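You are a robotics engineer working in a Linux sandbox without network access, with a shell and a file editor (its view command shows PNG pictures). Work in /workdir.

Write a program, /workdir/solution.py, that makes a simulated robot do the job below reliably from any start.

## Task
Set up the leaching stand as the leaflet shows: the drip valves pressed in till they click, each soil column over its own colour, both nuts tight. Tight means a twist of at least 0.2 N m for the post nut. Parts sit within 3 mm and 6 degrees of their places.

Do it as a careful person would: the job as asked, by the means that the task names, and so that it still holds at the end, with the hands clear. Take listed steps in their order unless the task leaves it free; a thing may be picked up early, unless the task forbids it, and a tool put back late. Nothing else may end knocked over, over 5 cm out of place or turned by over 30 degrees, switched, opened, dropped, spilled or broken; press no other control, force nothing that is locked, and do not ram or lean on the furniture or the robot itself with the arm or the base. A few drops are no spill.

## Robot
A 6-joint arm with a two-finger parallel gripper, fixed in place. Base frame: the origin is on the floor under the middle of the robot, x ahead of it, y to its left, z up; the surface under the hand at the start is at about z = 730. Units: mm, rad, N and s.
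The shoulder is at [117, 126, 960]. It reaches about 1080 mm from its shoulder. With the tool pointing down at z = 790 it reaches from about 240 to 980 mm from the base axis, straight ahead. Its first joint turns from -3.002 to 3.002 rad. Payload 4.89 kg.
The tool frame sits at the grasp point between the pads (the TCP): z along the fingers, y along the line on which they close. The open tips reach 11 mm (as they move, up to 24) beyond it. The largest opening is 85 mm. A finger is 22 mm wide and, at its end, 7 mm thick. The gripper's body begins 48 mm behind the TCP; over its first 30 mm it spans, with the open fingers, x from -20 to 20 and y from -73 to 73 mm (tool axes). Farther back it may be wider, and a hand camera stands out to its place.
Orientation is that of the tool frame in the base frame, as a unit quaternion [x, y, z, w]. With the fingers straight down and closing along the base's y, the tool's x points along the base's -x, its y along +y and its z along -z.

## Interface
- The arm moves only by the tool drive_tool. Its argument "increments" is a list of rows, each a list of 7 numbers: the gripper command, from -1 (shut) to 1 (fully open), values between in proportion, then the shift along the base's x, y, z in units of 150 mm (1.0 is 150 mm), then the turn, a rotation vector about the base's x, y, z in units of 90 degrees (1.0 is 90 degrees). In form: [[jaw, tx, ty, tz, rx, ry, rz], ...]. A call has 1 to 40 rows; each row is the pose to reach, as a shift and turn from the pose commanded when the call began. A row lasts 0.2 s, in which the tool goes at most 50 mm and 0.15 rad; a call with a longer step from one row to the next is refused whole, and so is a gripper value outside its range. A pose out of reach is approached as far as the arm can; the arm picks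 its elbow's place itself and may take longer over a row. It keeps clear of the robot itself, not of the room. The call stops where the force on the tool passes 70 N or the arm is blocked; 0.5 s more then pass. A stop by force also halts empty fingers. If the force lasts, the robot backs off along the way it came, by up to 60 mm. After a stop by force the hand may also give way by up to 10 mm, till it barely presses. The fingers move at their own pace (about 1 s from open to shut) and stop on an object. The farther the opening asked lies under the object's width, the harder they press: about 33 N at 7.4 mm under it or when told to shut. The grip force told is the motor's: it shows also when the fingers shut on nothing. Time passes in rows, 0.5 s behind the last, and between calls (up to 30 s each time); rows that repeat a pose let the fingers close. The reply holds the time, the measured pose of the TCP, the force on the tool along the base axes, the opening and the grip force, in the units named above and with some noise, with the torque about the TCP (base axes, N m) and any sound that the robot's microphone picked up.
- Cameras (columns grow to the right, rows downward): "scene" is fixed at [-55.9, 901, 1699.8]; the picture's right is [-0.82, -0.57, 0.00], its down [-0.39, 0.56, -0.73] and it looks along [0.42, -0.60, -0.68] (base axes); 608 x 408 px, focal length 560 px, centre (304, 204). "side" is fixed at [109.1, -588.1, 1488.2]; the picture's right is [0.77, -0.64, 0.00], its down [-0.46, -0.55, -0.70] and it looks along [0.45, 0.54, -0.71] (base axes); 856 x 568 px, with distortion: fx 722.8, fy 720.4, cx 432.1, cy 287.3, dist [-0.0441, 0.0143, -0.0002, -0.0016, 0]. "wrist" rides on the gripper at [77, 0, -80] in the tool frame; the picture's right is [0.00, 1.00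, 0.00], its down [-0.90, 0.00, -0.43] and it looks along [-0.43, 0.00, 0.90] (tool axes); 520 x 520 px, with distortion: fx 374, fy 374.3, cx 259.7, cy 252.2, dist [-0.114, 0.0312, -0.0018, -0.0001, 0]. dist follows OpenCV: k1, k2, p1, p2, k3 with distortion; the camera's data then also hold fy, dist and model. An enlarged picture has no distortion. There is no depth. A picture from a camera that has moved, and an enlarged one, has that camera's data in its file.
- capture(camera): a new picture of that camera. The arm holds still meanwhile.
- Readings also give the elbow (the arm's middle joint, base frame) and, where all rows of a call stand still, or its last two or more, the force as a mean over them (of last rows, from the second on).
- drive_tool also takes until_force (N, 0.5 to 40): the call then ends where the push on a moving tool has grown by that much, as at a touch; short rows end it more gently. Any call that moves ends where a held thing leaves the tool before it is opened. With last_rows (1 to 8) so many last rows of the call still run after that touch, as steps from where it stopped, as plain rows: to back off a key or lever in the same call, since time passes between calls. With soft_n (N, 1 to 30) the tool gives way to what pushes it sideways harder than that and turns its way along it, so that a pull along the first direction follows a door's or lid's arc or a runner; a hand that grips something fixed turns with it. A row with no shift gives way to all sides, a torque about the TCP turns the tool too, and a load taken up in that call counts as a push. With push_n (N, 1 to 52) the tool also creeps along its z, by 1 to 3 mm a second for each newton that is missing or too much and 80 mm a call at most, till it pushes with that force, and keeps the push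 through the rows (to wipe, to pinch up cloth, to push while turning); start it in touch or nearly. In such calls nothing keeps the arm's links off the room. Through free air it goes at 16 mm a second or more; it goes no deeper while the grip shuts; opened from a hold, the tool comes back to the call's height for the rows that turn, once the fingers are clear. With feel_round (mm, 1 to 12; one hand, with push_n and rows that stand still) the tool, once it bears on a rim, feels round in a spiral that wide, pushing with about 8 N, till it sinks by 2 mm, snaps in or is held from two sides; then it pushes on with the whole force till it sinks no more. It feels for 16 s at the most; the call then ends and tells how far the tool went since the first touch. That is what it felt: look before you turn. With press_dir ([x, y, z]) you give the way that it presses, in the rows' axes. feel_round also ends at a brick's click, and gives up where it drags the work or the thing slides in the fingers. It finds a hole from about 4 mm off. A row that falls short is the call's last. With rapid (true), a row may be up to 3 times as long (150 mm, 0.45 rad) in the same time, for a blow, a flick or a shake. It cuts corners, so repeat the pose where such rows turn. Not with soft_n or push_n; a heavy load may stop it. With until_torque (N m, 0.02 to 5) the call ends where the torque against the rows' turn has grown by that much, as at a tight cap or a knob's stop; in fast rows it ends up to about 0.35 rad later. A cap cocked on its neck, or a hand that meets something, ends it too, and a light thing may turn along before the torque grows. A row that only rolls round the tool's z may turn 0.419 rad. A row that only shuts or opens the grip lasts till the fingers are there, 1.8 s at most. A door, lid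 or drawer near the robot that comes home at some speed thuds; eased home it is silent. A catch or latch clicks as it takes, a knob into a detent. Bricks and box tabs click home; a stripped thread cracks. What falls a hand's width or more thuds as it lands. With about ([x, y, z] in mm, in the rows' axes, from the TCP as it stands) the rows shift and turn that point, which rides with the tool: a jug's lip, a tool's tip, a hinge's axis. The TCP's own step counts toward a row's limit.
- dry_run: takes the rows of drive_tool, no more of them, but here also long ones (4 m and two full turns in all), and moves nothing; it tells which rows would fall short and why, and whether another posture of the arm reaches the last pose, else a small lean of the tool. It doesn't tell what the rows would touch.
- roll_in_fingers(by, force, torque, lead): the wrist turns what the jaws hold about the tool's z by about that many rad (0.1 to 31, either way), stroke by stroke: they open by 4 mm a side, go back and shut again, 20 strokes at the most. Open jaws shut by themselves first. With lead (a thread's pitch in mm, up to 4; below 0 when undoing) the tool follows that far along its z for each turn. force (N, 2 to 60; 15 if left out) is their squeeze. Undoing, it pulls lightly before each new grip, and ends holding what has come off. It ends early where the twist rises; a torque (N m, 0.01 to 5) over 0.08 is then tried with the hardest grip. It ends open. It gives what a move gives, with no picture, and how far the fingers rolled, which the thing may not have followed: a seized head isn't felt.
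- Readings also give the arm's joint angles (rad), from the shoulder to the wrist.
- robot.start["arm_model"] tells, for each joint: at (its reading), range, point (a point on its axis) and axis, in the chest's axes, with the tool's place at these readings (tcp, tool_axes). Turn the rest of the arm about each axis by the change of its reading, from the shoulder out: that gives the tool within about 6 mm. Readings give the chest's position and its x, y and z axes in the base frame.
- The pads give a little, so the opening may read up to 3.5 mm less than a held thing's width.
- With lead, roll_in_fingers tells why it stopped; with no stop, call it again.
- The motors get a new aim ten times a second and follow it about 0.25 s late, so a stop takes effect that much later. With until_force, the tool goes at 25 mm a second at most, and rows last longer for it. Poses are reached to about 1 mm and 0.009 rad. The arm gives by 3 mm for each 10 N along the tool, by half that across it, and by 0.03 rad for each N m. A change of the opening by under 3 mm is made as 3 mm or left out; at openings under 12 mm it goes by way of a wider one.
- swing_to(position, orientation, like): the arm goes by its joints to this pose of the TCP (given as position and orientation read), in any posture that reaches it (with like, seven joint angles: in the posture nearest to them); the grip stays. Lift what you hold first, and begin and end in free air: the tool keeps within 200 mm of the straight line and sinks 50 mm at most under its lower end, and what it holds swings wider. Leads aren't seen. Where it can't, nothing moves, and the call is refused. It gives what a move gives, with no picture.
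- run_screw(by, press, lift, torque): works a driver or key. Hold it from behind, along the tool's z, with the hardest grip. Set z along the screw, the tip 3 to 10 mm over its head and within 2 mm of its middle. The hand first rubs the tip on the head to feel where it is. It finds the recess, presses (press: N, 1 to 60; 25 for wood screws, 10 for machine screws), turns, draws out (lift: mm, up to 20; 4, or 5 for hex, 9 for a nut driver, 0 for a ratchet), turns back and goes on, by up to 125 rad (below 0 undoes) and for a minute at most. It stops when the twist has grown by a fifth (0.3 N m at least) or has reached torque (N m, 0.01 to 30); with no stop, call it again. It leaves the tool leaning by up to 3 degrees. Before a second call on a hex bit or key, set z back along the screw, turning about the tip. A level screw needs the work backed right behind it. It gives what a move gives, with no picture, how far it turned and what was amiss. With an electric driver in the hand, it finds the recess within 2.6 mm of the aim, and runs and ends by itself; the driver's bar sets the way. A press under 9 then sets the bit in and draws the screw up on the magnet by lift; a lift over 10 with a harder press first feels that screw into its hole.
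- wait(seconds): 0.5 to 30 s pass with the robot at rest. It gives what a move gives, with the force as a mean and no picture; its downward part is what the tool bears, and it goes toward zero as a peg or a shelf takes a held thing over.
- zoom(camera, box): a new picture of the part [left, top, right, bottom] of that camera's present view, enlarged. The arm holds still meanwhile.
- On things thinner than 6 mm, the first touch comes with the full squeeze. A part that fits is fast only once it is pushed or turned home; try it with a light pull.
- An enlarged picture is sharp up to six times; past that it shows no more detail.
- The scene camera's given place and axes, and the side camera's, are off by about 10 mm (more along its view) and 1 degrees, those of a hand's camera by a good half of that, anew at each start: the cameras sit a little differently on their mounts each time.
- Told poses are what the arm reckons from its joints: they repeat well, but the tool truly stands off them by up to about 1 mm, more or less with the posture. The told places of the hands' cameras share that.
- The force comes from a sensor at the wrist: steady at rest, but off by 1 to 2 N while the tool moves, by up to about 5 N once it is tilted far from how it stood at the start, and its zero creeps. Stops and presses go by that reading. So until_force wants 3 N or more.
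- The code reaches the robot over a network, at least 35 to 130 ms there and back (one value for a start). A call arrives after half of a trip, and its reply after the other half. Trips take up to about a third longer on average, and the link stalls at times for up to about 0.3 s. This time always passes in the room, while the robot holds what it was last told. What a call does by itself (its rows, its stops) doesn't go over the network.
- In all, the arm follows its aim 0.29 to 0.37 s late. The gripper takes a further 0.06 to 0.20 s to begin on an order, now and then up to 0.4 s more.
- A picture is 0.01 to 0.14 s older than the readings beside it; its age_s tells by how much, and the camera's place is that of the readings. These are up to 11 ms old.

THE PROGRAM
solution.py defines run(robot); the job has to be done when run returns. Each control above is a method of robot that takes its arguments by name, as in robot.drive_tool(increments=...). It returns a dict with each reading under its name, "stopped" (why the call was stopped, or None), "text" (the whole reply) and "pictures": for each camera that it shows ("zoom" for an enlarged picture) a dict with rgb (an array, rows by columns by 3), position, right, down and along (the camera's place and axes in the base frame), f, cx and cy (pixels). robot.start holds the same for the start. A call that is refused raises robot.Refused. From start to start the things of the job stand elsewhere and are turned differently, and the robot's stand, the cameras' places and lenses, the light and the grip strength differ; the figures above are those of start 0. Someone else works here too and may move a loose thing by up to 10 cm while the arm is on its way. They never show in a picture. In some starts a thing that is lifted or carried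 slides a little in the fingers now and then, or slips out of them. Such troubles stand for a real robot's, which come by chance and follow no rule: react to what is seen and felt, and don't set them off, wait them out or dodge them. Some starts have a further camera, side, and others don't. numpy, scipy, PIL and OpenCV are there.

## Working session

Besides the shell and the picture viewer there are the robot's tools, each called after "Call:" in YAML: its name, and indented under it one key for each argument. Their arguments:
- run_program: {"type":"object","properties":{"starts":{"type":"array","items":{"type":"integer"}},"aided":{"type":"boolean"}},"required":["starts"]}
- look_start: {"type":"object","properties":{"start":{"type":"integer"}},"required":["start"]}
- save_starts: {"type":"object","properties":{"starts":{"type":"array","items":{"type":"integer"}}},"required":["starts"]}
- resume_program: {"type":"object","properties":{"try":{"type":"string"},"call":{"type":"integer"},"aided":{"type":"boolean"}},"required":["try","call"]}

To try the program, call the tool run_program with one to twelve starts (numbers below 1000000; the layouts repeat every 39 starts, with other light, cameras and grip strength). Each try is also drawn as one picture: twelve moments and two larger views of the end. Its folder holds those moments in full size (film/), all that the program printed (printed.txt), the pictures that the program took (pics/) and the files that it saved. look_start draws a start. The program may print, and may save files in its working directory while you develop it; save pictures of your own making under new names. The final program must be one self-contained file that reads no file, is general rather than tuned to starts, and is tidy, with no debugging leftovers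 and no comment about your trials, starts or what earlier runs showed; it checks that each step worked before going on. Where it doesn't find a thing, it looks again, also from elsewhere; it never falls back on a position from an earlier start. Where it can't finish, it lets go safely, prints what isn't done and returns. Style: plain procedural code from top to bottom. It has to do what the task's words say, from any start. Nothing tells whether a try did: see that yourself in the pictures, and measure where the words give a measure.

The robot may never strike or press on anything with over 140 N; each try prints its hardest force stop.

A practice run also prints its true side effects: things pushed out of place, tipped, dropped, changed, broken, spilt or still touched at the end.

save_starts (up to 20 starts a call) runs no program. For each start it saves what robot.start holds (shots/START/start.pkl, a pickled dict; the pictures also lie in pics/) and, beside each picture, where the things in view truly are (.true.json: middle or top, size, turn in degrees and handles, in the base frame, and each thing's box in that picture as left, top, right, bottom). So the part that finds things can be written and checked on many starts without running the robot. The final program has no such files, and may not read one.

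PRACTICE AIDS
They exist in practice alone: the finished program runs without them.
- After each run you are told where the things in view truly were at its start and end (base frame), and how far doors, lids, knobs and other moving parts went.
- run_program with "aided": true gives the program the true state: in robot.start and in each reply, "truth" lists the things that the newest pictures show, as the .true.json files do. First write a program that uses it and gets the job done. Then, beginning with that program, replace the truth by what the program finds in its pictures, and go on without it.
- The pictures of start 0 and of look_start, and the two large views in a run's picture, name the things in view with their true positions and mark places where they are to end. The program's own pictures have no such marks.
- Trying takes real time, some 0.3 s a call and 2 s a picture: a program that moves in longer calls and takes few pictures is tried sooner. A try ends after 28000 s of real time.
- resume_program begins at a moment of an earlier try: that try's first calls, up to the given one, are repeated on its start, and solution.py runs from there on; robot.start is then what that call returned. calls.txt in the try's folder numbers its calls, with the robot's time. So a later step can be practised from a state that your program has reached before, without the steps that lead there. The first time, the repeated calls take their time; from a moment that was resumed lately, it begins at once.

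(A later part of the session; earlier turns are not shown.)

```bash
cd /workdir && cat src/h_look.py src/g_move.py
```

```text
# ---------------------------------------------------------------- looking

SIGHT = unit(np.array([-0.19, 0, 0.98]))
VIEW_AXES = np.array([spin(lean * DEG * way) @ spin(yaw * DEG * Z) @ DOWN for yaw in range(0, 360, 45)
                      for lean in (0, 14, 28, 42) for way in circle(0, 0, 1, 0, 1)[0][:12 if lean else 1]])


def look(rig, target, half):
    """A view, from where the hand is, of what lies within so many mm of the target."""
    lens = rig["robot"].start["pictures"]["wrist"]
    side = len(lens["rgb"])
    local = (to_local(rig, target) - CAMERA_PLACE) @ CAMERA_AXES
    scale = lens["f"] / max(local[2], 40)
    size = int(np.clip(half * scale, 45, side // 2))
    centre = np.clip(local[:2] * scale + (lens["cx"], lens["cy"]), size, side - size).astype(int)
    reply = rig["robot"].zoom(camera="wrist", box=np.r_[centre - size, centre + size].tolist())
    fingers = {"kind": "fingers", "shape": make_shape(boxes=finger_boxes(rig["width"])[:6]), "p": rig["p"], "R": rig["R"]}
    return dict(make_view(reply["pictures"]["zoom"], rig["error"]), veils=[fingers], white=rig["white"])


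def go_and_look(rig, target, distance, half, slant, yaw=None, earlier=(), thing=None):
    """A view of the target from about the given distance, slant and yaw of the hand: from another side than the
    earlier views, and from where the thing is least hidden."""
    stretch = np.repeat([1, 1.2, 1.5], len(VIEW_AXES))
    R = np.tile(VIEW_AXES, (3, 1, 1))
    sights = R @ SIGHT
    eyes = target - distance * stretch[:, None] * sights
    p = eyes - R @ CAMERA_PLACE
    costs = strain(p, R, 0) + 5 * stretch + ((np.arccos(-sights[:, 2]) / DEG - slant) / 15) ** 2
    if yaw is None:
        costs += 0.4 * length(posture(p, R)[0] - posture(rig["p"], rig["R"])[0])
    else:
        costs += 4 * length(R[..., 0] + spin(yaw * DEG * Z) @ X)
    for view in earlier:
        costs += 8 * np.maximum(1 - length(sights - unit(target - view["eye"])) / 0.85, 0)
    order = np.argsort(costs)[:min(300, np.isfinite(costs).sum())]
    order = order[air_under(p[order], R[order], loaded_hand(rig), skyline(rig), WIDE) > 8][:60]
    if thing:
        others = neighbours(around(rig), thing, 120)
        costs[order] -= [8 * len(outline(thing, eyes[k], others)[0]) / len(outline(thing, eyes[k])[0]) for k in order]
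    for k in sorted(order, key=costs.item)[:4]:
        if travel(rig, p[k], R[k]):
            move(rig, p[k], R[k], rest=1)
            break
    view = look(rig, target, half)
    view["veils"] += [carried(rig)] if rig["held"] else []
    return view


def close_views(rig, thing, half):
    views = []
    for _ in range(2):
        views.append(go_and_look(rig, middle(thing), 2 * half + 70, half, 35, earlier=views, thing=thing))
    return views


def wide_views(rig, centre, xs, ys, slant):
    """Views of a grid of places round the centre."""
    places = [(x, y, 0) for k, y in enumerate(ys) for x in xs[::-1 if k % 2 else 1]]
    return [go_and_look(rig, np.r_[centre[:2], TABLE + 20] + place, 390, 175, slant, 0) for place in places]


def find_stand(rig):
    """Searches the table, from its middle outward, for the stand."""
    views = []
    for xs, ys in (((640,), (-20, 140)), ((500, 780), (-40, 160)), ((500, 760), (-260, 380))):
        views += wide_views(rig, np.zeros(3), xs, ys, 11)
        guesses = guess_flat("stand", [explain(view, []) for view in views], TABLE, 4)
        stand = max((judge(guess, views, []) for guess in guesses), key=lambda thing: tint_shares(thing, views)[None])
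        if stand["merit"] > 0.1 and tint_shares(stand, views)[None] > 0.3:
            return stand
    raise RuntimeError("the stand wasn't found")


def measure_stand(rig):
    """Finds the stand, and by views of it from all round the error of the camera's mount and the tones of white."""
    rig["stand"], views = find_stand(rig), []
    for yaw, slant, distance in ((0, 10, 200), (-45, 25, 220), (-90, 40, 330), (-135, 10, 290),
                                 (0, 50, 380), (90, 40, 330), (135, 15, 380), (135, 10, 200)):
        views.append(go_and_look(rig, rig["stand"]["p"] + DECK * Z, distance, 170, slant, yaw))
        rig["stand"], rig["error"] = calibrate(rig["stand"], rig["error"], views)
    if rig["stand"]["support"] < 0.3:
        raise RuntimeError("the stand couldn't be measured")
    deck = to_world(rig["stand"], [(x, 28, DECK) for x in STATIONS])
    rig["white"] = np.median(np.vstack([sample(view["tones"], project(view, deck)[0]) for view in views]), axis=0)


def relocate_stand(rig):
    """Measures the stand anew, and searches for it if it has gone."""
    for lost in (False, True):
        rig["stand"] = find_stand(rig) if lost else rig["stand"]
        views = [go_and_look(rig, rig["stand"]["p"] + DECK * Z, 330, 175, slant, yaw)
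                 for yaw, slant in ((90, 30), (0, 35), (0, 5), (-90, 30))]
        stand = fit(rig["stand"], views, seated(rig), (7, 4, 2.5, 1.5, 1.2), ON_TABLE)
        if stand["support"] > 0.28:
            rig["stand"] = stand
            return


def find_fixtures(rig, views):
    fresh = [explain(view, [rig["stand"]]) for view in views]
    for kind, rest in (("leaflet", TABLE + 1), ("holder mat", TABLE), ("rail mat", TABLE)):
        former = [fixture for fixture in rig["fixtures"] if fixture["kind"] == kind]
        rig["fixtures"] = [fixture for fixture in rig["fixtures"] if fixture["kind"] != kind]
        guesses = [guess for guess in guess_flat(kind, fresh, rest, 8)
                   if all(length(guess["p"] - mat["p"]) > 200 for mat in mats_of(rig) if "mat" in kind)]
        rig["fixtures"] += accept(former + guesses, views, around(rig), {kind: 1}, 0.2) or former


def follow_mats(rig, views):
    """Keeps up with mats that have slid, and with the parts that ride on them."""
    for mat in mats_of(rig):
        slid = fit(mat, views, around(rig, mat), (14, 9, 5, 3, 1.5), ON_TABLE)
        if slid["support"] > max(0.35, support(mat, views, around(rig, mat)) + 0.12) and coverage(mat, views) > 0.3:
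            for part in rig["loose"]:
                if (np.abs(to_local(mat, middle(part))) < mat["shape"]["boxes"][0, :, 1])[:2].all():
                    part.update(p=to_world(slid, to_local(mat, part["p"])), R=slid["R"] @ mat["R"].T @ part["R"])
            mat.update(slid)


def mats_of(rig):
    return [fixture for fixture in rig["fixtures"] if "mat" in fixture["kind"]]


def missing(rig):
    counts = {kind: count - sum(thing["kind"] == kind for thing in around(rig)) for kind, count in KIT.items()}
    return {kind: count for kind, count in counts.items() if count > 0}


def forget(rig, part):
    rig["loose"] = [other for other in rig["loose"] if other is not part]


def confirm(rig, part, views):
    """Fits a loose part anew, either way up, and gives it; where the views don't bear it out, it is forgotten."""
    forget(rig, part)
    guesses = [part, turned_over(part)] if is_round(part) else [part]
    best = max((judge(guess, views, around(rig)) for guess in guesses), key=lambda thing: thing["merit"])
    if best["merit"] < 0.24:
        return None
    rig["loose"].append(best)
    return best


def take_stock(rig, views, least):
    """Checks the loose parts that the views show well, and searches the views for those that are missing."""
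    follow_mats(rig, views)
    for part in list(rig["loose"]):
        if is_round(part) and len(showing(views, part, 50)) > 1:
            confirm(rig, part, views)
    rig["loose"] += find_parts(views, around(rig), missing(rig), least)


def survey(rig):
    """Looks over the whole table: first from above, on later calls from other places and farther afield."""
    xs, ys, slant = (((-160, -40, 80, 200), range(435, -436, -145), 11),
                     ((-230, -90, 50, 190, 300), range(-560, 561, 160), 25))[rig["surveys"] % 2]
    rig["surveys"] += 1
    views = wide_views(rig, rig["stand"]["p"], xs, ys, slant)
    find_fixtures(rig, views)
    take_stock(rig, views, 0.2)


def search_near(rig, place):
    take_stock(rig, wide_views(rig, place, (-65, 65), (-70, 70), 11), 0.3)


def look_at_seat(rig, kind, x):
    """The part of the kind that is in or near a seat, as it sits; None if there is none."""
    seat = seat_of(rig["stand"], kind, x)
    views = close_views(rig, seat, 90 if is_round(seat) else 160)
    guesses = [seat, seat_of(rig["stand"], kind, x, 7), turned_over(seat)][:3 if kind in ("vial", "nut") else 2]
    play = (3, 3, 5, 0.1, 0.1, 0.01) if is_round(seat) else (3, 3, 5, 0.002, 0.02, 0.02)
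    fits = [fit(guess, views, around(rig), (5, 2.5, 1.5), play, seat["R"]) for guess in guesses]
    part = max(fits, key=lambda part: part["support"] + 0.04 * (part is fits[0]))
    return part if part["support"] > 0.28 else None


# ---------------------------------------------------------------- moving
# The rig is a dict with the robot, its last readings and all that is known of the table.

CRUISE_FLOOR = TABLE + 95


def note(rig, reply):
    rig.update(p=np.array(reply["position"], float), R=Rotation.from_quat(reply["orientation"]).as_matrix(),
               width=reply["width"], force=np.array(reply.get("mean force", reply["contact_force"]), float))
    return reply


def seated(rig):
    return [seat_of(rig["stand"], kind, x) for kind, x in rig["filled"]]


def around(rig, but=None):
    """All things on the table, but one."""
    things = [rig["stand"], *rig["fixtures"], *seated(rig), *rig["loose"]]
    return [thing for thing in things if thing is not but and thing is not None]


def skyline(rig):
    """The maps that the hand cruises over; they allow for parts in all the seats that are being filled."""
    return relief(around(rig) + [seat_of(rig["stand"], kind, x, SEATS[kind][2]) for kind, x in rig["due"]], CRUISE_FLOOR)


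def carried(rig):
    return dict(rig["held"], p=to_world(rig, rig["held"]["p"]), R=rig["R"] @ rig["held"]["R"])


def loaded_hand(rig):
    if not rig["held"]:
        return hand_points(85, 10)
    width = grip_width(rig["held"]["kind"])
    load = to_world(rig["held"], skin(rig["held"]["kind"]))
    return np.vstack([hand_points(width, width), np.insert(load, 3, 0, 1)])


def follow(rig, p, R, **options):
    """Drives the tool through the poses, one for each row, till a call is stopped."""
    for first in range(0, len(p), 22):
        shifts = (p[first:first + 22] - rig["p"]) / 150
        turns = spin_of(R[first:first + 22] @ rig["R"].T) / (90 * DEG)
        rows = np.insert(np.hstack([shifts, turns]), 0, rig["opening"] / 42.5 - 1, 1)
        reply = note(rig, rig["robot"].drive_tool(increments=rows.tolist(), **options))
        if reply["stopped"] or length(rig["p"] - p[:first + 22][-1]) > 7:
            break
    return reply


def move(rig, p, R=None, step=40, rest=0, **options):
    """Drives the tool straight to a pose, so many mm a row, and rests there for so many rows."""
    turn = spin_of(R @ rig["R"].T) if R is not None else np.zeros(3)
    count = int(max(length(p - rig["p"]) / step, length(turn) / 0.12)) + 1
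    shares = np.minimum(np.arange(1, count + rest + 1) / count, 1)
    return follow(rig, rig["p"] + np.outer(shares, p - rig["p"]),
                  np.array([spin(share * turn) @ rig["R"] for share in shares]), **options)


def settle(rig, p, R):
    """Brings the tool to a pose in free air as exactly as the arm can; tells whether the way was free."""
    for _ in range(4):
        if move(rig, p, R, step=5, rest=1, until_force=10)["stopped"]:
            return False
        if length((rig["p"] - p)[:2]) < 0.5 and length(spin_of(R @ rig["R"].T)) < 0.005:
            break
    return length(rig["p"] - p) < 3


def set_grip(rig, opening):
    rig["opening"] = opening
    move(rig, rig["p"], rest=3)


def route(start, end, hand, maps):
    """The lowest way by the joints, from above one tool pose to above another, that keeps the hand over all things."""
    p, R = np.array([start[0], end[0]]), np.array([start[1], end[1]])
    for level in (WIDE, ROOMY):
        least = np.maximum(14 - air_under(p, R, hand, maps, level), 0)
        for extra in sorted(product((0, 15, 35, 60, 90, 130, 180), repeat=2), key=sum):
            joints, margin, _ = posture(p + np.outer(least + extra, Z), R)
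            if margin.min() > -0.02 and air_under(*tool_poses(np.linspace(*joints, 40)), hand, maps, level).min() > 8:
                places, axes = tool_poses(np.linspace(*joints, 600))
                turned = length(spin_of(axes[1:] @ axes[:-1].transpose(0, 2, 1)))
                rows = np.r_[0, np.cumsum(np.maximum(length(np.diff(places, axis=0)) / 38, turned / 0.115))]
                picked = np.searchsorted(rows, np.linspace(0, rows[-1], int(rows[-1]) + 2))
                return places[picked], axes[picked]
    return None


def travel(rig, p, R):
    """Takes the tool up and across to a place straight above the given pose, or at it where that is high enough."""
    hand, maps = loaded_hand(rig), skyline(rig)
    start, hub = (rig["p"], rig["R"]), (np.array([500, (rig["p"][1] + p[1]) / 2, 1080]), DOWN)
    legs = [route(start, (p, R), hand, maps)]
    if not all(legs):
        legs = [route(start, hub, hand, maps), route(hub, (p, R), hand, maps)]
    if not all(legs):
        return False
    for places, axes in legs:
        if length(places[0] - rig["p"]) > 3 and move(rig, places[0], axes[0], step=30)["stopped"]:
            return False
        if length(places[0] - rig["p"]) > 9 or follow(rig, places[1:], axes[1:])["stopped"]:
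            return False
    return length(places[-1] - rig["p"]) < 9


def lower(rig, p, force):
    """Lowers the tool to a place or till it is held up, giving way sideways; tells how far short it stays."""
    unloaded = rig["force"]
    move(rig, p, step=1.5, rest=1, until_force=force)
    for _ in range(6):
        height = rig["p"][2]
        if height < p[2] + 2.5:
            break
        move(rig, rig["p"], rest=2)
        give = 0.12 * (rig["force"] - unloaded)[:2]
        move(rig, np.r_[rig["p"][:2] + give, p[2]], step=1.5, rest=1, until_force=force)
        if rig["p"][2] > height - 0.4:
            break
    return rig["p"][2] - p[2]
```

```bash
cd /workdir && cat src/a_shapes.py src/b_kit.py src/c_fit.py
```

```text
"""Sets up the soil leaching stand: vials, valve bar, drip valves, guide bar, nuts, columns, cups.

Everything is found with the wrist camera, by fitting the outlines of known shapes to picture edges.
A thing is a dict with its kind, its place p and its axes R; lengths are in mm, angles in rad.
"""
from functools import lru_cache
from itertools import product

import cv2
import numpy as np
from numpy.lib.stride_tricks import sliding_window_view
from scipy.spatial.transform import Rotation

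# ---------------------------------------------------------------- geometry

X, Y, Z = np.eye(3)
DOWN = np.diag([-1.0, 1.0, -1.0])
DEG = np.pi / 180


def spin(vector):
    return cv2.Rodrigues(np.asarray(vector, float))[0]


def spin_of(R):
    return Rotation.from_matrix(R).as_rotvec()


def length(v):
    return np.sqrt(np.einsum("...k,...k", v, v))


def unit(v):
    return v / np.maximum(length(v), 1e-9)[..., None]


def axes_along(axis):
    """Axes whose z is the given direction and whose y is level."""
    axis = unit(np.asarray(axis, float))
    side = unit(np.cross(Z, axis)) if abs(axis[2]) < 0.99999 else Y
    return np.column_stack([np.cross(side, axis), side, axis])


def tilt_of(R):
    return np.arccos(np.clip(R[2, 2], -1, 1))


def thing_at(kind, p, R=np.eye(3)):
    return {"kind": kind, "shape": SHAPES[kind], "p": np.array(p, float), "R": np.array(R, float)}


def to_world(thing, points):
    return np.asarray(points, float) @ thing["R"].T + thing["p"]


def to_local(thing, points):
    return (np.asarray(points, float) - thing["p"]) @ thing["R"]


# ---------------------------------------------------------------- shapes

def rectangle(x0, x1, y0, y1, z, corner=0.0):
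    return [(x0 + corner, y, z, x1 - corner, y, z) for y in (y0, y1)] + \
           [(x, y0 + corner, z, x, y1 - corner, z) for x in (x0, x1)]


def circle(x, y, r, z, step):
    angle = np.linspace(0, 2 * np.pi, max(12, int(2 * np.pi * r / step)), endpoint=False)
    out = np.column_stack([np.cos(angle), np.sin(angle), 0 * angle])
    return out * r + (x, y, z), np.cross(Z, out)


def make_shape(rods=(), boxes=(), bores=(), rings=(), sunk=(), lines=(), tints=(), step=2.5):
    """Upright rods (x, y, r, z0, z1) and boxes (x0, x1, y0, y1, z0, z1) less their bores, with their visible edges:
    rings (x, y, r, z), rings sunk under a chamfer and lines (from, to), and coloured spots (x, y, z, tint)."""
    edges = [(np.zeros((0, 3)), np.zeros((0, 3)))] + [circle(*ring, min(step, 2.5)) for ring in sunk]
    sunk_count = sum(len(points) for points, _ in edges)
    edges += [circle(*ring, min(step, 2.5)) for ring in rings]
    for a, b in np.reshape(lines, (-1, 2, 3)):
        count = max(2, int(length(b - a) / step))
        edges.append((a + np.outer((np.arange(count) + 0.5) / count, b - a), np.tile(unit(b - a), (count, 1))))
    flanks = [(x, y, z, r, side) for x, y, r, z0, z1 in rods for side in (-1, 1)
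              for z in np.linspace(z0 + 1.6, z1 - 1.6, max(2, int((z1 - z0) / min(step, 2.5))))]
    return {"rods": np.reshape(rods, (-1, 5)).astype(float), "boxes": np.reshape(boxes, (-1, 3, 2)).astype(float),
            "points": np.vstack([e[0] for e in edges]), "tangents": np.vstack([e[1] for e in edges]),
            "bores": np.reshape(bores, (-1, 5)), "flanks": np.reshape(flanks, (-1, 5)), "sunk": sunk_count,
            "spots": np.reshape([t[:3] for t in tints], (-1, 3)).astype(float), "tints": [t[3] for t in tints]}


def turned_shape(steps, rings, tints=()):
    """A round part, standing on its origin, from steps (r, z0, z1), rings (r, z) and tinted rings (r, z, tint)."""
    return make_shape(rods=[(0, 0, *s) for s in steps], rings=[(0, 0, *r) for r in rings], step=2.0,
                      tints=[(*spot, tint) for r, z, tint in tints for spot in circle(0, 0, r, z, 20)[0][::2]])


TABLE = 730.0
MAT = 8.0
COLOURS = ("red", "yellow", "green", "blue")
STATIONS = (-82.5, -27.5, 27.5, 82.5)
POSTS = (-130.0, 130.0)
DECK, VALVE_SHOULDER, GUIDE_SHOULDER, POST_TOP = 22.0, 72.0, 135.0, 155.0
LEAFLET_LEAN = spin(30 * DEG * Y)
LEAFLET_PATCHES = (-48.5, -83.5, -118.5, -153.5)
MAT_TINTS = [(x, y, MAT, "slate") for x in range(-140, 141, 20) for y in (-110, -70, -30)]

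SHAPES = {
    "stand": make_shape(
        boxes=[(-145, 145, -40, 40, 0, DECK)],
        rods=[(x, 0, *step) for x in POSTS for step in
              ((8, DECK, VALVE_SHOULDER), (5.5, VALVE_SHOULDER, GUIDE_SHOULDER), (2.9, GUIDE_SHOULDER, POST_TOP))],
        bores=[(x, 0, 15.3, 9, 60) for x in STATIONS],
        rings=[(x, 0, 16.8, DECK) for x in STATIONS],
        sunk=[(x, 0, 15.3, DECK - 1.5) for x in STATIONS],
        lines=rectangle(-145, 145, -40, 40, DECK, 5)
        + [line for x in STATIONS for line in rectangle(x - 18, x + 18, -40, -24, DECK, 1)[1:]],
        tints=[(x + dx, -32, DECK, colour) for x, colour in zip(STATIONS, COLOURS) for dx in range(-14, 15, 4)]),
    "holder mat": make_shape(
        boxes=[(-149, 149, -120, 120, 0, MAT)],
        rods=[(x, y, r, MAT, top) for y in STATIONS for x, r, top in ((-44, 9.5, 26), (111, 17.6, 38))],
        bores=[(x, y, r, MAT, 70) for y in STATIONS for x, r in ((-44, 4.3), (111, 12.5))],
        rings=[(x, y, r, top) for y in STATIONS
               for x, r, top in ((-44, 9.5, 26), (-44, 4.3, 26), (111, 17.6, 38), (111, 12.5, 38))],
        lines=rectangle(-149, 149, -120, 120, MAT, 5), tints=MAT_TINTS, step=5),
    "rail mat": make_shape(
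        boxes=[(-149, 149, -120, 120, 0, MAT)] + [(x - 4, x + 4, -11, 111, MAT, 15) for x in (-56, 56)],
        lines=rectangle(-149, 149, -120, 120, MAT, 5)
        + [line for x in (-56, 56) for line in rectangle(x - 4, x + 4, -11, 111, 15)], tints=MAT_TINTS, step=5),
    "leaflet": make_shape(
        boxes=[(0, 60, -210, 210, 0, 297)],
        lines=[(0, -200, z, 0, 200, z) for z in (0, 8.5, 100, 181.5)] + [(0, y, 9, 0, y, 260) for y in (-209, 0, 209)]
        + [(0, -9, z, 0, -192, z) for z in (23, 76)],
        tints=[(0, y + dy, 29, colour) for y, colour in zip(LEAFLET_PATCHES, COLOURS) for dy in range(-8, 9, 2)],
        step=5),
    "valve bar": make_shape(
        boxes=[(-145, 145, -18, 18, 0, 12)],
        sunk=[(x, 0, 4.1, 10.9) for x in STATIONS] + [(x, 0, 5.8, 10.8) for x in POSTS],
        lines=rectangle(-100, 100, -16.4, -13, 12) + rectangle(-100, 100, 13, 16.4, 12)
        + [(k * 103, y, 12, k * 139, y, 12) for k in (-1, 1) for y in (-18, 18)]
        + [(x, -12, 12, x, 12, 12) for x in (-145, 145)]),
    "guide bar": make_shape(
        boxes=[(-145, 145, -20, 20, 0, 10)],
        sunk=[(x, 0, 12.3, 8.8) for x in STATIONS] + [(x, 0, 3.3, 8.8) for x in POSTS],
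        lines=rectangle(-145, 145, -20, 20, 10, 5)),
    "vial": make_shape(rods=[(0, 0, 15, 0, 55)], sunk=[(0, 0, 15.1, 51)], step=2.0,
                       rings=[(0, 0, 14.9, 1.2), (0, 0, 15.2, 44), (0, 0, 13, 55), (0, 0, 15, 55)]),
    "valve": turned_shape([(4, 0, 16), (10, 16, 32), (8.5, 32, 42)], [(3, 0), (10, 16), (10, 32), (8.5, 42)],
                          [(8.5, 20, "orange"), (6, 27, "orange")]),
    "nut": turned_shape([(8.5, 0, 5.5), (13.5, 5.5, 15)], [(13.5, 5.5), (13.1, 15), (3.9, 15), (8.5, 0), (3.9, 0)],
                        [(7, 10, "dark"), (11, 10, "dark")]),
    "column": turned_shape([(3, 0, 8), (12, 8, 83)], [(3, 0), (12, 8), (12, 43), (12, 83), (10, 83)],
                           [(8, z, "sleeve") for z in (50, 63, 78)]),
    "cup": turned_shape([(9.5, 0, 10), (18, 10, 40)], [(8, 0), (18, 10), (18, 40), (16, 40)]),
}
KIT = {"column": 4, "valve": 4, "cup": 4, "nut": 2, "vial": 4, "valve bar": 1, "guide bar": 1}


def is_round(thing):
    return not len(thing["shape"]["boxes"])


def height_of(kind):
    shape = SHAPES[kind]
    return max([*shape["rods"][:, 4], *shape["boxes"][:, 2, 1]])


def middle(thing):
    return thing["p"] + (thing["R"][:, 2] * height_of(thing["kind"]) / 2 if thing["kind"] in KIT else 0)


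def turned_over(part):
    return dict(part, p=2 * middle(part) - part["p"], R=part["R"] @ DOWN)


def signed_distance(gaps):
    return length(np.maximum(gaps, 0)) + np.minimum(gaps.max(-1), 0)


def rod_distance(local, x, y, r, z0, z1):
    radial = np.hypot(local[..., 0] - x, local[..., 1] - y) - r
    return signed_distance(np.stack([radial, np.abs(local[..., 2] - (z0 + z1) / 2) - (z1 - z0) / 2], -1))


def distance_to(thing, points):
    """How far points are from the thing's surface; below zero inside it."""
    shape, local = thing["shape"], to_local(thing, points)
    nearest = np.min([signed_distance(np.abs(local - box.mean(1)) - np.ptp(box, axis=1) / 2) for box in shape["boxes"]]
                     + [rod_distance(local, *rod) for rod in shape["rods"]], axis=0)
    return np.max([nearest] + [-rod_distance(local, *bore) for bore in shape["bores"]], axis=0)


def lattice(box, step):
    return np.array(list(product(*[np.linspace(a, b, int(np.ceil((b - a) / step)) + 1) for a, b in box])))


@lru_cache(None)
def skin(kind):
    """Points all over a part, in its own axes."""
    shape = SHAPES[kind]
    return np.vstack([lattice(box, 12) for box in shape["boxes"]]
                     + [circle(x, y, r, z, 6)[0] for x, y, r, z0, z1 in shape["rods"]
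                        for z, in lattice([(z0, z1)], 10)])


def lowest(thing):
    return to_world(thing, skin(thing["kind"]))[:, 2].min()


# ---------------------------------------------------------------- outlines and their fit to pictures

def crossings(shape, starts, rays, grow):
    """How far along rays, given in the shape's axes, they enter and leave each piece; one that misses leaves first."""
    start, ray = starts[:, None, :], rays[:, None, :] + 1e-7
    rods, boxes = shape["rods"], shape["boxes"]
    off = start[..., :2] - rods[:, :2]
    a = (ray[..., :2] ** 2).sum(-1)
    b = (off * ray[..., :2]).sum(-1)
    root = np.sqrt(np.maximum(b * b - a * ((off ** 2).sum(-1) - (rods[:, 2] + grow) ** 2), 0))
    bottom = (rods[:, 3] - grow - start[..., 2]) / ray[..., 2]
    top = (rods[:, 4] + grow - start[..., 2]) / ray[..., 2]
    enter = np.maximum((-b - root) / a, np.minimum(bottom, top))
    leave = np.minimum((-b + root) / a, np.maximum(bottom, top))
    if not len(boxes):
        return enter, leave
    low, high = (boxes[..., 0] - grow - start) / ray, (boxes[..., 1] + grow - start) / ray
    return np.hstack([enter, np.minimum(low, high).max(-1)]), np.hstack([leave, np.maximum(low, high).min(-1)])


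def blocked(shape, points, eye, grow):
    """Which points, given in the shape's axes, the shape hides from the eye."""
    enter, leave = crossings(shape, points, eye - points, grow)
    return (np.maximum(enter, 0) < np.minimum(leave, 1)).any(1)


def outline(thing, eye, others=()):
    """Points and tangents of the edges of a thing that can be seen from the eye."""
    shape, near = thing["shape"], to_local(thing, eye)
    flanks = shape["flanks"]
    towards = near[:2] - flanks[:, :2]
    angle = np.arctan2(towards[:, 1], towards[:, 0])
    angle += flanks[:, 4] * np.arccos(np.minimum(1, flanks[:, 3] / np.maximum(length(towards), 1e-6)))
    sides = flanks[:, :3] + flanks[:, 3:4] * np.column_stack([np.cos(angle), np.sin(angle), 0 * angle])
    points = np.vstack([shape["points"], sides])
    tangents = np.vstack([shape["tangents"], np.tile(Z, (len(sides), 1))])
    seen = ~blocked(shape, points + np.outer(np.arange(len(points)) < shape["sunk"], 4 * Z), near, -0.12)
    points, tangents = to_world(thing, points[seen]), tangents[seen] @ thing["R"].T
    for other in others:
        seen = ~blocked(other["shape"], to_local(other, points), to_local(other, eye), other.get("veil", 0.6))
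        points, tangents = points[seen], tangents[seen]
    return points, tangents


def project(view, points):
    """Pixels and depths of points."""
    local = (points - view["eye"]) @ view["axes"]
    depth = np.maximum(local[..., 2], 1.0)
    return local[..., :2] * (view["f"] / depth)[..., None] + view["centre"], depth


def in_picture(view, pixels, border=3):
    height, width = view["rgb"].shape[:2]
    return ((pixels >= border) & (pixels <= (width - 1 - border, height - 1 - border))).all(-1)


def aim_of(view, z):
    """The point at height z that the middle of the picture shows."""
    ray = view["axes"] @ np.r_[np.array(view["rgb"].shape[1::-1]) / 2 - view["centre"], view["f"]]
    return view["eye"] + ray * (z - view["eye"][2]) / ray[2]


def sample(image, pixels):
    pixels = np.asarray(pixels, np.float32)
    flat = pixels.reshape(len(pixels), -1, 2)
    values = cv2.remap(image, flat, None, cv2.INTER_LINEAR, borderMode=cv2.BORDER_REPLICATE)
    return values.reshape(pixels.shape[:-1] + image.shape[2:])


def mount_camera(view, error):
    """Sets the view's true place from the told one and the mount's error (shift and turn, camera axes)."""
    view["eye"] = view["told_eye"] + view["told_axes"] @ error[:3]
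    view["axes"] = view["told_axes"] @ spin(error[3:])


def make_view(picture, error):
    """A picture with its camera; its tones are log brightness, red against green and yellow against blue."""
    u, _, vt = np.linalg.svd(np.column_stack([picture["right"], picture["down"], picture["along"]]))
    view = {"rgb": picture["rgb"], "f": picture["f"], "centre": np.array([picture["cx"], picture["cy"]]),
            "told_eye": np.array(picture["position"], float), "told_axes": u @ vt, "veils": []}
    mount_camera(view, error)
    logs = np.log(cv2.GaussianBlur(view["rgb"].astype(np.float32), (0, 0), 0.8) + 14)
    view["tones"] = logs @ np.array([[0.33, 0.8, 0.5], [0.34, -0.8, 0.5], [0.33, 0, -1.0]], np.float32)
    steps = length(view["tones"][::4, 2:] - view["tones"][::4, :-2]) / 2
    view["grain"] = max(0.002, float(np.median(steps)))
    return view


def edges_near(view, points, tangents, reach):
    """Scans the picture across an outline, so many mm to either side. Gives the scanned points, the direction
    in space that is across the outline, and the offsets (mm) and strengths (0 to 1) of the edges met."""
    pixels, depth = project(view, points)
    along = project(view, points + tangents)[0] - pixels
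    scale = view["f"] / depth
    weight = np.minimum(length(along) / scale, 1)
    keep = in_picture(view, pixels) & (weight > 0.1)
    if "unexplained" in view and keep.any():
        keep &= sample(view["unexplained"], pixels) > 0
    if keep.sum() < 4:
        return None
    points, pixels, along, scale, weight = points[keep], pixels[keep], unit(along[keep]), scale[keep], weight[keep]
    normal = along[:, ::-1] * (1, -1)
    stride = max(1.0, reach * np.median(scale) / 16)
    half = int(reach * np.median(scale) / stride) + 3
    line = pixels[:, None] + (np.arange(-half, half + 1) * stride)[:, None] * normal[:, None]
    spread = max(1.2, 0.4 * np.median(scale))
    lanes = [sample(view["tones"], line + k * spread * along[:, None]) for k in (-1, 0, 1)]
    profile = sum(lanes) / 3
    across = length(profile[:, 2:] - profile[:, :-2]) / 2
    lengthwise = length(lanes[2] - lanes[0])[:, 2:-2] / (2 * spread) * stride
    before, here, after = across[:, :-2], across[:, 1:-1], across[:, 2:]
    clean = np.maximum(here - 1.5 * np.maximum(lengthwise - view["grain"], 0) - 0.8 * view["grain"], 0)
    strength = ((here > before) & (here >= after)) * clean / (clean + 2 * view["grain"])
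    fine = np.clip(0.5 * (before - after) / np.minimum(before - 2 * here + after, -1e-9), -0.5, 0.5)
    offsets = (np.arange(2 - half, half - 1) + fine) * (stride / scale)[:, None]
    slope = (pixels - view["centre"]) / view["f"]
    direction = np.column_stack([normal, -(normal * slope).sum(1)]) @ view["axes"].T
    return {"points": points, "direction": direction, "offsets": offsets, "strength": strength,
            "weight": weight, "pixel": 1 / scale}


def scan(thing, views, others, reach):
    """The edges near the thing's outline, for each view that shows it."""
    found = []
    for view in views:
        edges = edges_near(view, *outline(thing, view["eye"], list(others) + view["veils"]), reach)
        if edges is not None:
            found.append((view, edges))
    return found


def match(edges, moved, tolerance):
    """For each outline point, once moved across by so much: its best edge's offset, and how well that agrees."""
    width = np.hypot(tolerance, 0.7 * edges["pixel"])[:, None]
    merit = edges["strength"] * np.exp(-0.5 * ((edges["offsets"] - moved[:, None]) / width) ** 2)
    rows, best = np.arange(len(merit)), merit.argmax(1)
    return edges["offsets"][rows, best], merit[rows, best]


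def solve_step(scans, slopes, reach, stiffness, strayed):
    """The change of the unknowns that best lays the outlines on edges; slopes tell how each moves the points."""
    change = np.zeros(len(stiffness))
    for tolerance in reach * np.array([0.6, 0.45, 0.33, 0.25, 0.18]):
        normal, pull = np.diag(stiffness), -stiffness * strayed
        for (_, edges), slope in zip(scans, slopes):
            offset, merit = match(edges, slope @ change, tolerance)
            weight = merit * edges["weight"] / (0.3 + edges["pixel"] ** 2 + tolerance ** 2)
            normal = normal + slope.T @ (slope * weight[:, None])
            pull = pull + slope.T @ (weight * offset)
        change = np.linalg.solve(normal, pull)
    return change


def rigid_slopes(edges, pivot, axes):
    direction = edges["direction"]
    return np.hstack([direction @ axes, np.cross(edges["points"] - pivot, direction) @ axes])


def support(thing, views, others=()):
    """How much of the thing's outline lies on edges, from 0 to 1. What is hidden counts a little against it."""
    got = 0.0
    total = 4 + 0.2 * sum(in_picture(view, project(view, outline(thing, view["eye"])[0])[0]).sum() for view in views)
    for _, edges in scan(thing, views, others, 1.0):
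        got += match(edges, 0 * edges["weight"], 0.4)[1] @ edges["weight"]
        total += 0.8 * edges["weight"].sum()
    return got / total


def fit(thing, views, others=(), reaches=(5, 3, 1.5), play=(20, 20, 20, 0.5, 0.5, 0.5), axes=np.eye(3), pivot=None):
    """A copy of the thing, moved onto the edges in the views. Play is how far it may well be off:
    shifts along, then turns about, the given axes."""
    thing = dict(thing)
    pivot = middle(thing) if pivot is None else pivot
    strayed = np.zeros(6)
    for reach in reaches:
        scans = scan(thing, views, others, reach)
        slopes = [rigid_slopes(edges, pivot, axes) for _, edges in scans]
        change = solve_step(scans, slopes, reach, 1 / np.square(play), strayed)
        strayed += change
        shift, turn = axes @ change[:3], spin(axes @ change[3:])
        thing["p"], thing["R"] = pivot + shift + turn @ (thing["p"] - pivot), turn @ thing["R"]
        pivot = pivot + shift
    thing["support"] = support(thing, views, others)
    return thing


def calibrate(stand, error, views):
    """Fits the stand and the error of the camera's mount together, from first guesses of both."""
    stand, error = dict(stand), error.copy()
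    play = np.array([30, 30, 0.01, 1e-4, 1e-4, 0.3, 6, 6, 6, 0.012, 0.012, 0.012])
    for reach in (18, 14, 10, 7, 4, 2.5, 1.5, 1.2):
        scans = scan(stand, views, (), reach)
        slopes = [np.hstack([rigid_slopes(edges, stand["p"], np.eye(3)),
                             -rigid_slopes(edges, view["eye"], view["axes"])]) for view, edges in scans]
        change = solve_step(scans, slopes, reach, 1 / play ** 2, np.r_[np.zeros(6), error])
        stand["p"], stand["R"] = stand["p"] + change[:3], spin(change[5] * Z) @ stand["R"]
        error += change[6:]
        for view in views:
            mount_camera(view, error)
    stand["support"] = support(stand, views)
    return stand, error
```

```bash
cd /workdir && cat src/d_search.py
```

```text
# ---------------------------------------------------------------- search for things in pictures

HUES = {"red": (36, 13, 0.3), "orange": (62, 9, 0.45), "yellow": (82, 10, 0.45),
        "green": (155, 35, 0.15), "blue": (246, 20, 0.3), "slate": (235, 45, 0.04)}
PLANES = [*range(8), *HUES, "sleeve", "dark"]
CELL, TILE, PLAN = 2.0, 18, 400
GROUNDS = ("stand", "holder mat", "rail mat")
ON_TABLE = (20, 20, 0.01, 1e-5, 1e-5, 0.2)


def tint_masks(view, tones):
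    """Where the given tones of a view show each tint."""
    red, yellow = tones[..., 1] - view["white"][1], tones[..., 2] - view["white"][2]
    hue, strength = np.arctan2(yellow, red) / DEG % 360, np.hypot(red, yellow)
    masks = {tint: (np.abs(hue - mid) < play) & (strength > least) for tint, (mid, play, least) in HUES.items()}
    masks["sleeve"] = np.any([masks[colour] for colour in COLOURS], axis=0)
    masks["dark"] = (tones[..., 0] < view["white"][0] - 0.6) & (strength < 0.13)
    return masks


def tint_shares(thing, views):
    """For each tint, how often the thing's coloured spots show it; under None, how often they show their own."""
    spots, tints = to_world(thing, thing["shape"]["spots"]), thing["shape"]["tints"]
    counts, total = dict.fromkeys([None, *PLANES[8:]], 0.0), 1e-6
    for view in views if tints else ():
        pixels = project(view, spots)[0]
        inside = in_picture(view, pixels)
        masks = tint_masks(view, sample(view["tones"], pixels))
        masks[None] = np.array([masks[tint][k] for k, tint in enumerate(tints)])
        counts = {tint: counts[tint] + masks[tint][inside].sum() for tint in counts}
        total += inside.sum()
    return {tint: count / total for tint, count in counts.items()}


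def explain(view, known):
    """A copy of the view with masks of the pixels that are off the known things' edges, and that these don't cover."""
    unexplained, uncovered = np.ones((2, *view["rgb"].shape[:2]), np.uint8)
    for thing in list(known) + view["veils"]:
        points, tangents = outline(thing, view["eye"])
        strokes = project(view, np.stack([points - 2.5 * tangents, points + 2.5 * tangents], 1))[0]
        cv2.polylines(unexplained, strokes.clip(-9000, 9000).round().astype(np.int32), False, 0, 4)
        pieces = [lattice(box, 400) for box in thing["shape"]["boxes"] if thing["kind"] not in GROUNDS]
        pieces += [np.vstack([circle(x, y, r, z, 6)[0] for z in ends]) for x, y, r, *ends in thing["shape"]["rods"]]
        for piece in pieces:
            hull = cv2.convexHull(project(view, to_world(thing, piece))[0].clip(-9000, 9000).astype(np.int32))
            cv2.fillConvexPoly(uncovered, hull, 0)
            if is_round(thing) or thing["kind"] in ("leaflet", "fingers"):
                cv2.fillConvexPoly(unexplained, hull, 0)
    return dict(view, unexplained=unexplained, uncovered=uncovered)


def without_long_edges(view):
    """A copy of an explained view in which straight edges, longer than any round part, count as explained too."""
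    lines = cv2.createLineSegmentDetector(cv2.LSD_REFINE_NONE).detect((40 * view["tones"][..., 0]).astype(np.uint8))[0]
    ends = np.reshape([] if lines is None else lines, (-1, 2, 2))
    long = length(ends[:, 0] - ends[:, 1]) > 90 * view["f"] / length(aim_of(view, TABLE) - view["eye"])
    return dict(view, unexplained=cv2.polylines(view["unexplained"].copy(), ends[long].astype(np.int32), False, 0, 8))


def evidence(view):
    """Planes that speak for or against an edge in each of eight directions, and each tint, at each pixel.
    They are silent where known things explain the picture."""
    tones = view["tones"]
    gx, gy = cv2.Sobel(tones, -1, 1, 0, scale=0.125), cv2.Sobel(tones, -1, 0, 1, scale=0.125)
    ones = np.ones(3, np.float32)
    along, aslant = (cv2.GaussianBlur(part @ ones, (0, 0), 1.6) for part in (gy * gy - gx * gx, -2 * gx * gy))
    power = np.hypot(along, aslant) + 1e-12
    clean = np.maximum(np.sqrt(power) - 0.6 * view["grain"], 0)
    strength = view["unexplained"] * clean / (clean + view["grain"])
    planes = [cv2.dilate(strength * np.maximum((along * cos + aslant * sin) / power, 0) ** 2, np.ones((5, 5)))
              for cos, sin, _ in circle(0, 0, 1, 0, np.pi / 8)[0][::2].tolist()]
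    planes = [planes[k] - 0.5 * planes[k - 4] + 0.1 for k in range(8)]
    planes += [cv2.blur(mask.astype(np.float32), (3, 3)) for mask in tint_masks(view, tones).values()]
    weight = view["unexplained"] * np.where(view["uncovered"], 100, 35).astype(np.float32)
    return [(plane - 0.3) * weight for plane in planes]


def from_above(view, planes, corner, cell, size):
    """The planes laid onto a level grid that begins at the corner; its rows run along y, its columns along x."""
    lens = np.array([[view["f"], 0, view["centre"][0]], [0, view["f"], view["centre"][1]], [0, 0, 1]])
    warp = lens @ view["axes"].T @ np.column_stack([cell * X, cell * Y, corner - view["eye"]])
    return np.array([cv2.warpPerspective(plane, warp, tuple(size), flags=cv2.WARP_INVERSE_MAP | cv2.INTER_LINEAR)
                     for plane in planes])


def ground_seen(views, z):
    """The corner of the area that the views look at, at height z, and its size."""
    aims = np.array([aim_of(view, z) for view in views])
    return aims.min(0) - (230, 230, 0), np.ptp(aims, axis=0)[:2] + 460


def direction_planes(steps):
    return np.round(np.arctan2(steps[..., 1], steps[..., 0]) / (np.pi / 8)).astype(int) % 8


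def guess_flat(kind, views, rest, count):
    """Likely poses of a thing that rests at the given height, by the pattern of its main face."""
    shape = SHAPES[kind]
    lean = LEAFLET_LEAN if kind == "leaflet" else np.eye(3)
    points, tangents, spots = (shape[key] @ lean.T for key in ("points", "tangents", "spots"))
    face = spots[0, 2] if len(spots) else shape["boxes"][0, 2, 1]
    on_face = np.flatnonzero(np.abs(points[:, 2] - face) < 8)
    on_face = on_face[::max(1, len(on_face) // 90)]
    pivot = points[on_face].mean(0) * (1, 1, 0)
    points, tangents = np.vstack([points[on_face], spots]) - pivot, tangents[on_face]
    cell = 3.0
    rim = int(length(points[:, :2]).max() / cell) + 2
    corner, extent = ground_seen(views, rest + face)
    columns, rows = (extent / cell).astype(int)
    total, seen = 0, 0.5
    for view in views:
        planes = evidence(view)
        aim = aim_of(view, rest + face)
        order = direction_planes(project(view, aim + circle(0, 0, 1, 0, np.pi / 8)[0][:8])[0] - project(view, aim)[0])
        layers = [planes[k] for k in order] + planes[8:] + [np.ones_like(planes[0])]
        plan = from_above(view, layers, corner - (rim * cell, rim * cell, 0), cell, (columns + 2 * rim, rows + 2 * rim))
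        total, seen = total + plan[:-1], seen + plan[-1]
    fused = np.array([(plane + cv2.dilate(plane, np.ones((3, 3)))) / 2 for plane in total / seen]).astype(np.int16)
    guesses = []
    for yaw in np.arange(0, 180 if "bar" in kind else 360, 2.5) * DEG:
        turn = spin(yaw * Z)
        layers = [*direction_planes(tangents @ turn.T), *map(PLANES.index, shape["tints"])]
        score = np.zeros((rows, columns), np.int16)
        for layer, (u, v, _) in zip(layers, np.round(points @ turn.T / cell).astype(int) + rim):
            score += fused[layer, v:v + rows, u:u + columns]
        for _ in range(2):
            v, u = np.unravel_index(score.argmax(), score.shape)
            guesses.append((score[v, u], corner + (u * cell, v * cell, -face) - turn @ pivot, turn @ lean))
            score[max(v - 15, 0):v + 15, max(u - 15, 0):u + 15] = -9999
    return best_guesses(kind, guesses, count, 0)


def best_guesses(kind, guesses, count, axis, known=()):
    """The best guesses that aren't inside known things, and differ in place or in the direction of the given axis."""
    kept = []
    for score, p, R in sorted(guesses, key=lambda guess: -guess[0]):
        thing = dict(thing_at(kind, p, R), score=score)
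        near = [other for other in kept if length(middle(other) - middle(thing)) < 22]
        alike = any(other["R"][:, axis] @ R[:, axis] > 0.85 and abs(other["p"][2] - p[2]) < 6 for other in near)
        if len(near) < 4 and not alike and standoff(thing, neighbours(known, thing, 40), 0) > -5:
            kept.append(thing)
        if len(kept) == count:
            break
    return kept


@lru_cache(None)
def stencils(kind):
    """A round part's outline about its middle, as points and tangents, seen from 0 to 180 degrees off its axis."""
    part = thing_at(kind, -Z * height_of(kind) / 2)
    outlines = [outline(part, spin(aspect * DEG * Y) @ Z * 380) for aspect in range(0, 181, 5)]
    return np.array([np.array(both)[:, np.linspace(0, len(both[0]) - 1, 48).astype(int)] for both in outlines])


@lru_cache(None)
def rest_poses(kind):
    """Axes in which a round part may stand, lie or lean, and the height of its middle in each."""
    tilts = {"cup": (48, 90), "nut": (25, 48, 90), "valve": (65, 90, 112), "vial": (68, 90), "column": (70, 90)}[kind]
    axes = [Z, -Z] + [spin(yaw * DEG * Z) @ spin(tilt * DEG * Y) @ Z for tilt in tilts
                      for yaw in range(0, 360, 12 if tilt == 90 and kind != "nut" else 24)]
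    heights = [axis[2] * height_of(kind) / 2 - lowest(thing_at(kind, 0 * Z, axes_along(axis))) for axis in axes]
    return np.array(axes), np.array(heights)


def tile_scores(kind, view, plan, origin, centre):
    """The evidence for a round part in each of its rest poses, at each cell of the tile round the centre."""
    axes, heights = rest_poses(kind)
    towards = unit(view["eye"] - centre - 20 * Z + 0.01 * X)
    cosine = axes @ towards
    across = unit(towards - axes * cosine[:, None])
    frames = np.stack([across, np.cross(axes, across), axes], 1)
    stencil = stencils(kind)[np.round(np.arccos(cosine.clip(-1, 1)) / (5 * DEG)).astype(int)]
    middles = (centre + np.outer(heights, Z))[:, None]
    points = stencil[:, 0] @ frames + middles
    layers = direction_planes(project(view, points + stencil[:, 1] @ frames)[0] - project(view, points)[0])
    shape = SHAPES[kind]
    points = np.hstack([points, (shape["spots"] - Z * height_of(kind) / 2) @ frames + middles])
    layers = np.hstack([layers, np.tile([*map(PLANES.index, shape["tints"])], (len(axes), 1)).astype(int)])
    rays = points - view["eye"]
    cells = (view["eye"] + rays * (origin[2] - view["eye"][2]) / rays[..., 2:] - origin) / CELL - TILE // 2
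    cells = np.round(cells).astype(int).clip(0, PLAN - TILE)
    return sliding_window_view(plan, (TILE, TILE), (1, 2))[layers, cells[..., 1], cells[..., 0]].sum(1, dtype=np.int16)


def floors_near(known, place, reach):
    """Heights of the level tops, the table's included, on which something may rest near the place."""
    heights, covered = [], TABLE - 1
    for thing in known:
        if not is_round(thing) and tilt_of(thing["R"]) < 0.2:
            box = thing["shape"]["boxes"][0]
            outside = (np.abs(to_local(thing, place)) - box[:, 1])[:2].max()
            top = thing["p"][2] + box[2, 1]
            heights += [top] * int(outside < reach)
            covered = max(covered, top - 1) if outside < -reach else covered
    return [height for height in heights + [TABLE] if height > covered]


def guess_round(kind, views, plans, known, count):
    """Likely poses of round parts of a kind, from each view's plan of evidence."""
    corner, extent = ground_seen(views, TABLE + 20)
    axes, heights = rest_poses(kind)
    telltale = sorted(set(map(PLANES.index, SHAPES[kind]["tints"]))) or list(range(8))
    guesses = []
    reach = 30 if kind == "column" else TILE
    centres = corner + [(x, y, 0) for x, y in product(*(np.arange(0, size, CELL * TILE) for size in extent))]
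    in_view = [in_picture(view, project(view, centres)[0], 8) for view in views]
    for k, centre in enumerate(centres):
        showing, lively = [], 0
        for view, (plan, origin), shown in zip(views, plans, in_view):
            if shown[k]:
                u, v = ((centre - origin)[:2] / CELL).astype(int).clip(reach, PLAN - reach)
                showing.append((view, plan, origin))
                lively += (plan[telltale, v - reach:v + reach, u - reach:u + reach] > 20).sum() > 12 * len(telltale)
        for floor in floors_near(known, centre, 24) if lively > 0.3 * len(showing) else ():
            centre[2] = floor
            scores = sum(tile_scores(kind, *entry, centre) for entry in showing) / (len(showing) + 0.7)
            for pose in np.argsort(-scores.max((1, 2)))[:4]:
                v, u = np.unravel_index(scores[pose].argmax(), (TILE, TILE))
                place = centre + ((u - TILE // 2) * CELL, (v - TILE // 2) * CELL, heights[pose])
                if scores[pose, v, u] > 0:
                    guesses.append((scores[pose, v, u], place - axes[pose] * height_of(kind) / 2, axes_along(axes[pose])))
    return best_guesses(kind, guesses, count, 2, known)


def plan_of(view):
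    origin = aim_of(view, TABLE + 28) - (PLAN * CELL / 2, PLAN * CELL / 2, 0)
    return from_above(view, evidence(view), origin, CELL, (PLAN, PLAN)).astype(np.int8), origin


def neighbours(known, thing, reach):
    return [other for other in known if other is not thing and distance_to(other, middle(thing)) < reach]


def showing(views, thing, border=0):
    return [view for view in views if not is_round(thing) or in_picture(view, project(view, middle(thing))[0], border)]


def coverage(thing, views):
    """The share of the thing that two pictures show; what only one shows counts by half."""
    points = to_world(thing, thing["shape"]["points"])
    return np.mean(np.minimum(sum(in_picture(view, project(view, points)[0]) / 2 for view in views), 1))


def standoff(part, known, floor=TABLE):
    """The least distance of a part from the table and other things; below zero where it would be inside them."""
    points = to_world(part, np.vstack([skin(part["kind"]), Z * height_of(part["kind"]) / 2]))
    return min([points[:, 2].min() - floor] + [distance_to(other, points).min() for other in known])


def judge(guess, views, known):
    """The guess fitted to the views, with its merit: how well its outline, tints and rest agree with them."""
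    views = showing(views, guess)
    if guess["kind"] not in KIT:
        thing = fit(guess, views, known, (9, 5, 3, 1.5), ON_TABLE)
        return dict(thing, merit=thing["support"] * coverage(thing, views))
    others = neighbours(known, guess, 70 if is_round(guess) else 170)
    thing = fit(guess, views, others, (6, 3.5) if is_round(guess) else (9, 5), (20, 20, 0.05, 0.002, 0.002, 0.5))
    thing = fit(thing, views, others, (2.5, 1.5) if tilt_of(guess["R"]) < 0.05 and is_round(guess) else (5, 3, 1.5))
    if is_round(thing) and tilt_of(thing["R"]) < 6 * DEG:
        thing = fit(dict(thing, R=np.eye(3)), views, others, (2.5, 1.5), (5, 5, 5, 1e-4, 1e-4, 1e-4))
    shares = tint_shares(thing, views)
    if thing["kind"] == "column":
        thing["colour"] = max(COLOURS, key=shares.get)
    expected = 0.15 if thing["kind"] == "valve" and abs(thing["R"][2, 2]) > 0.9 else 0.6
    tinted = min(1.0, 0.2 + shares[None] / expected) if thing["shape"]["tints"] else 1.0
    resting = np.clip(1.3 - abs(standoff(thing, others)) / 6, 0.3, 1)
    likely = 0.3 if length(thing["p"][:2]) > 1150 else 0.75 if thing["R"][2, 2] < -0.8 else 1.0
    return dict(thing, merit=thing["support"] * tinted * resting * likely * coverage(thing, views))


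def accept(guesses, views, known, wanted, least):
    """Fits the guesses and gives the best ones that have a place of their own, as many of each kind as wanted."""
    taken = []
    for thing in sorted((judge(guess, views, known) for guess in guesses), key=lambda thing: -thing["merit"]):
        room = sum(other["kind"] == thing["kind"] for other in taken) < wanted[thing["kind"]]
        apart = all(length(middle(thing) - middle(other)) > 13 for other in taken) and standoff(thing, taken, 0) > -5
        if room and apart and thing["merit"] > least:
            taken.append(thing)
    return taken


def find_parts(views, known, wanted, lowest_merit):
    """Searches the views for so many parts of each kind: the plain ones first, then the rest in what these leave."""
    found, bars, rounds = [], ("valve bar", "guide bar"), ("column", "valve", "cup", "nut", "vial")
    for kinds, least in ((bars, 0.5), (rounds[:3], 0.42), (bars, 0.35), (rounds, 0.38), (rounds, 0.3), (rounds, 0.2)):
        short = {kind: wanted.get(kind, 0) - sum(part["kind"] == kind for part in found) for kind in kinds}
        short = {kind: count for kind, count in short.items() if count > 0}
        if not short or least < lowest_merit:
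            continue
        fresh = [explain(view, known + found) for view in views]
        if kinds is bars:
            guesses = [guess_flat(kind, fresh, TABLE + rest, 4)
                       for kind in short for rest in ((12,) if least > 0.4 else (0, 25, 45, 70, 105))]
        else:
            fresh = [without_long_edges(view) for view in fresh]
            plans = [plan_of(view) for view in fresh]
            guesses = [guess_round(kind, fresh, plans, known + found, 16 + 3 * count) for kind, count in short.items()]
        found += accept(sum(guesses, []), fresh, known + found, short, least)
    return found
```

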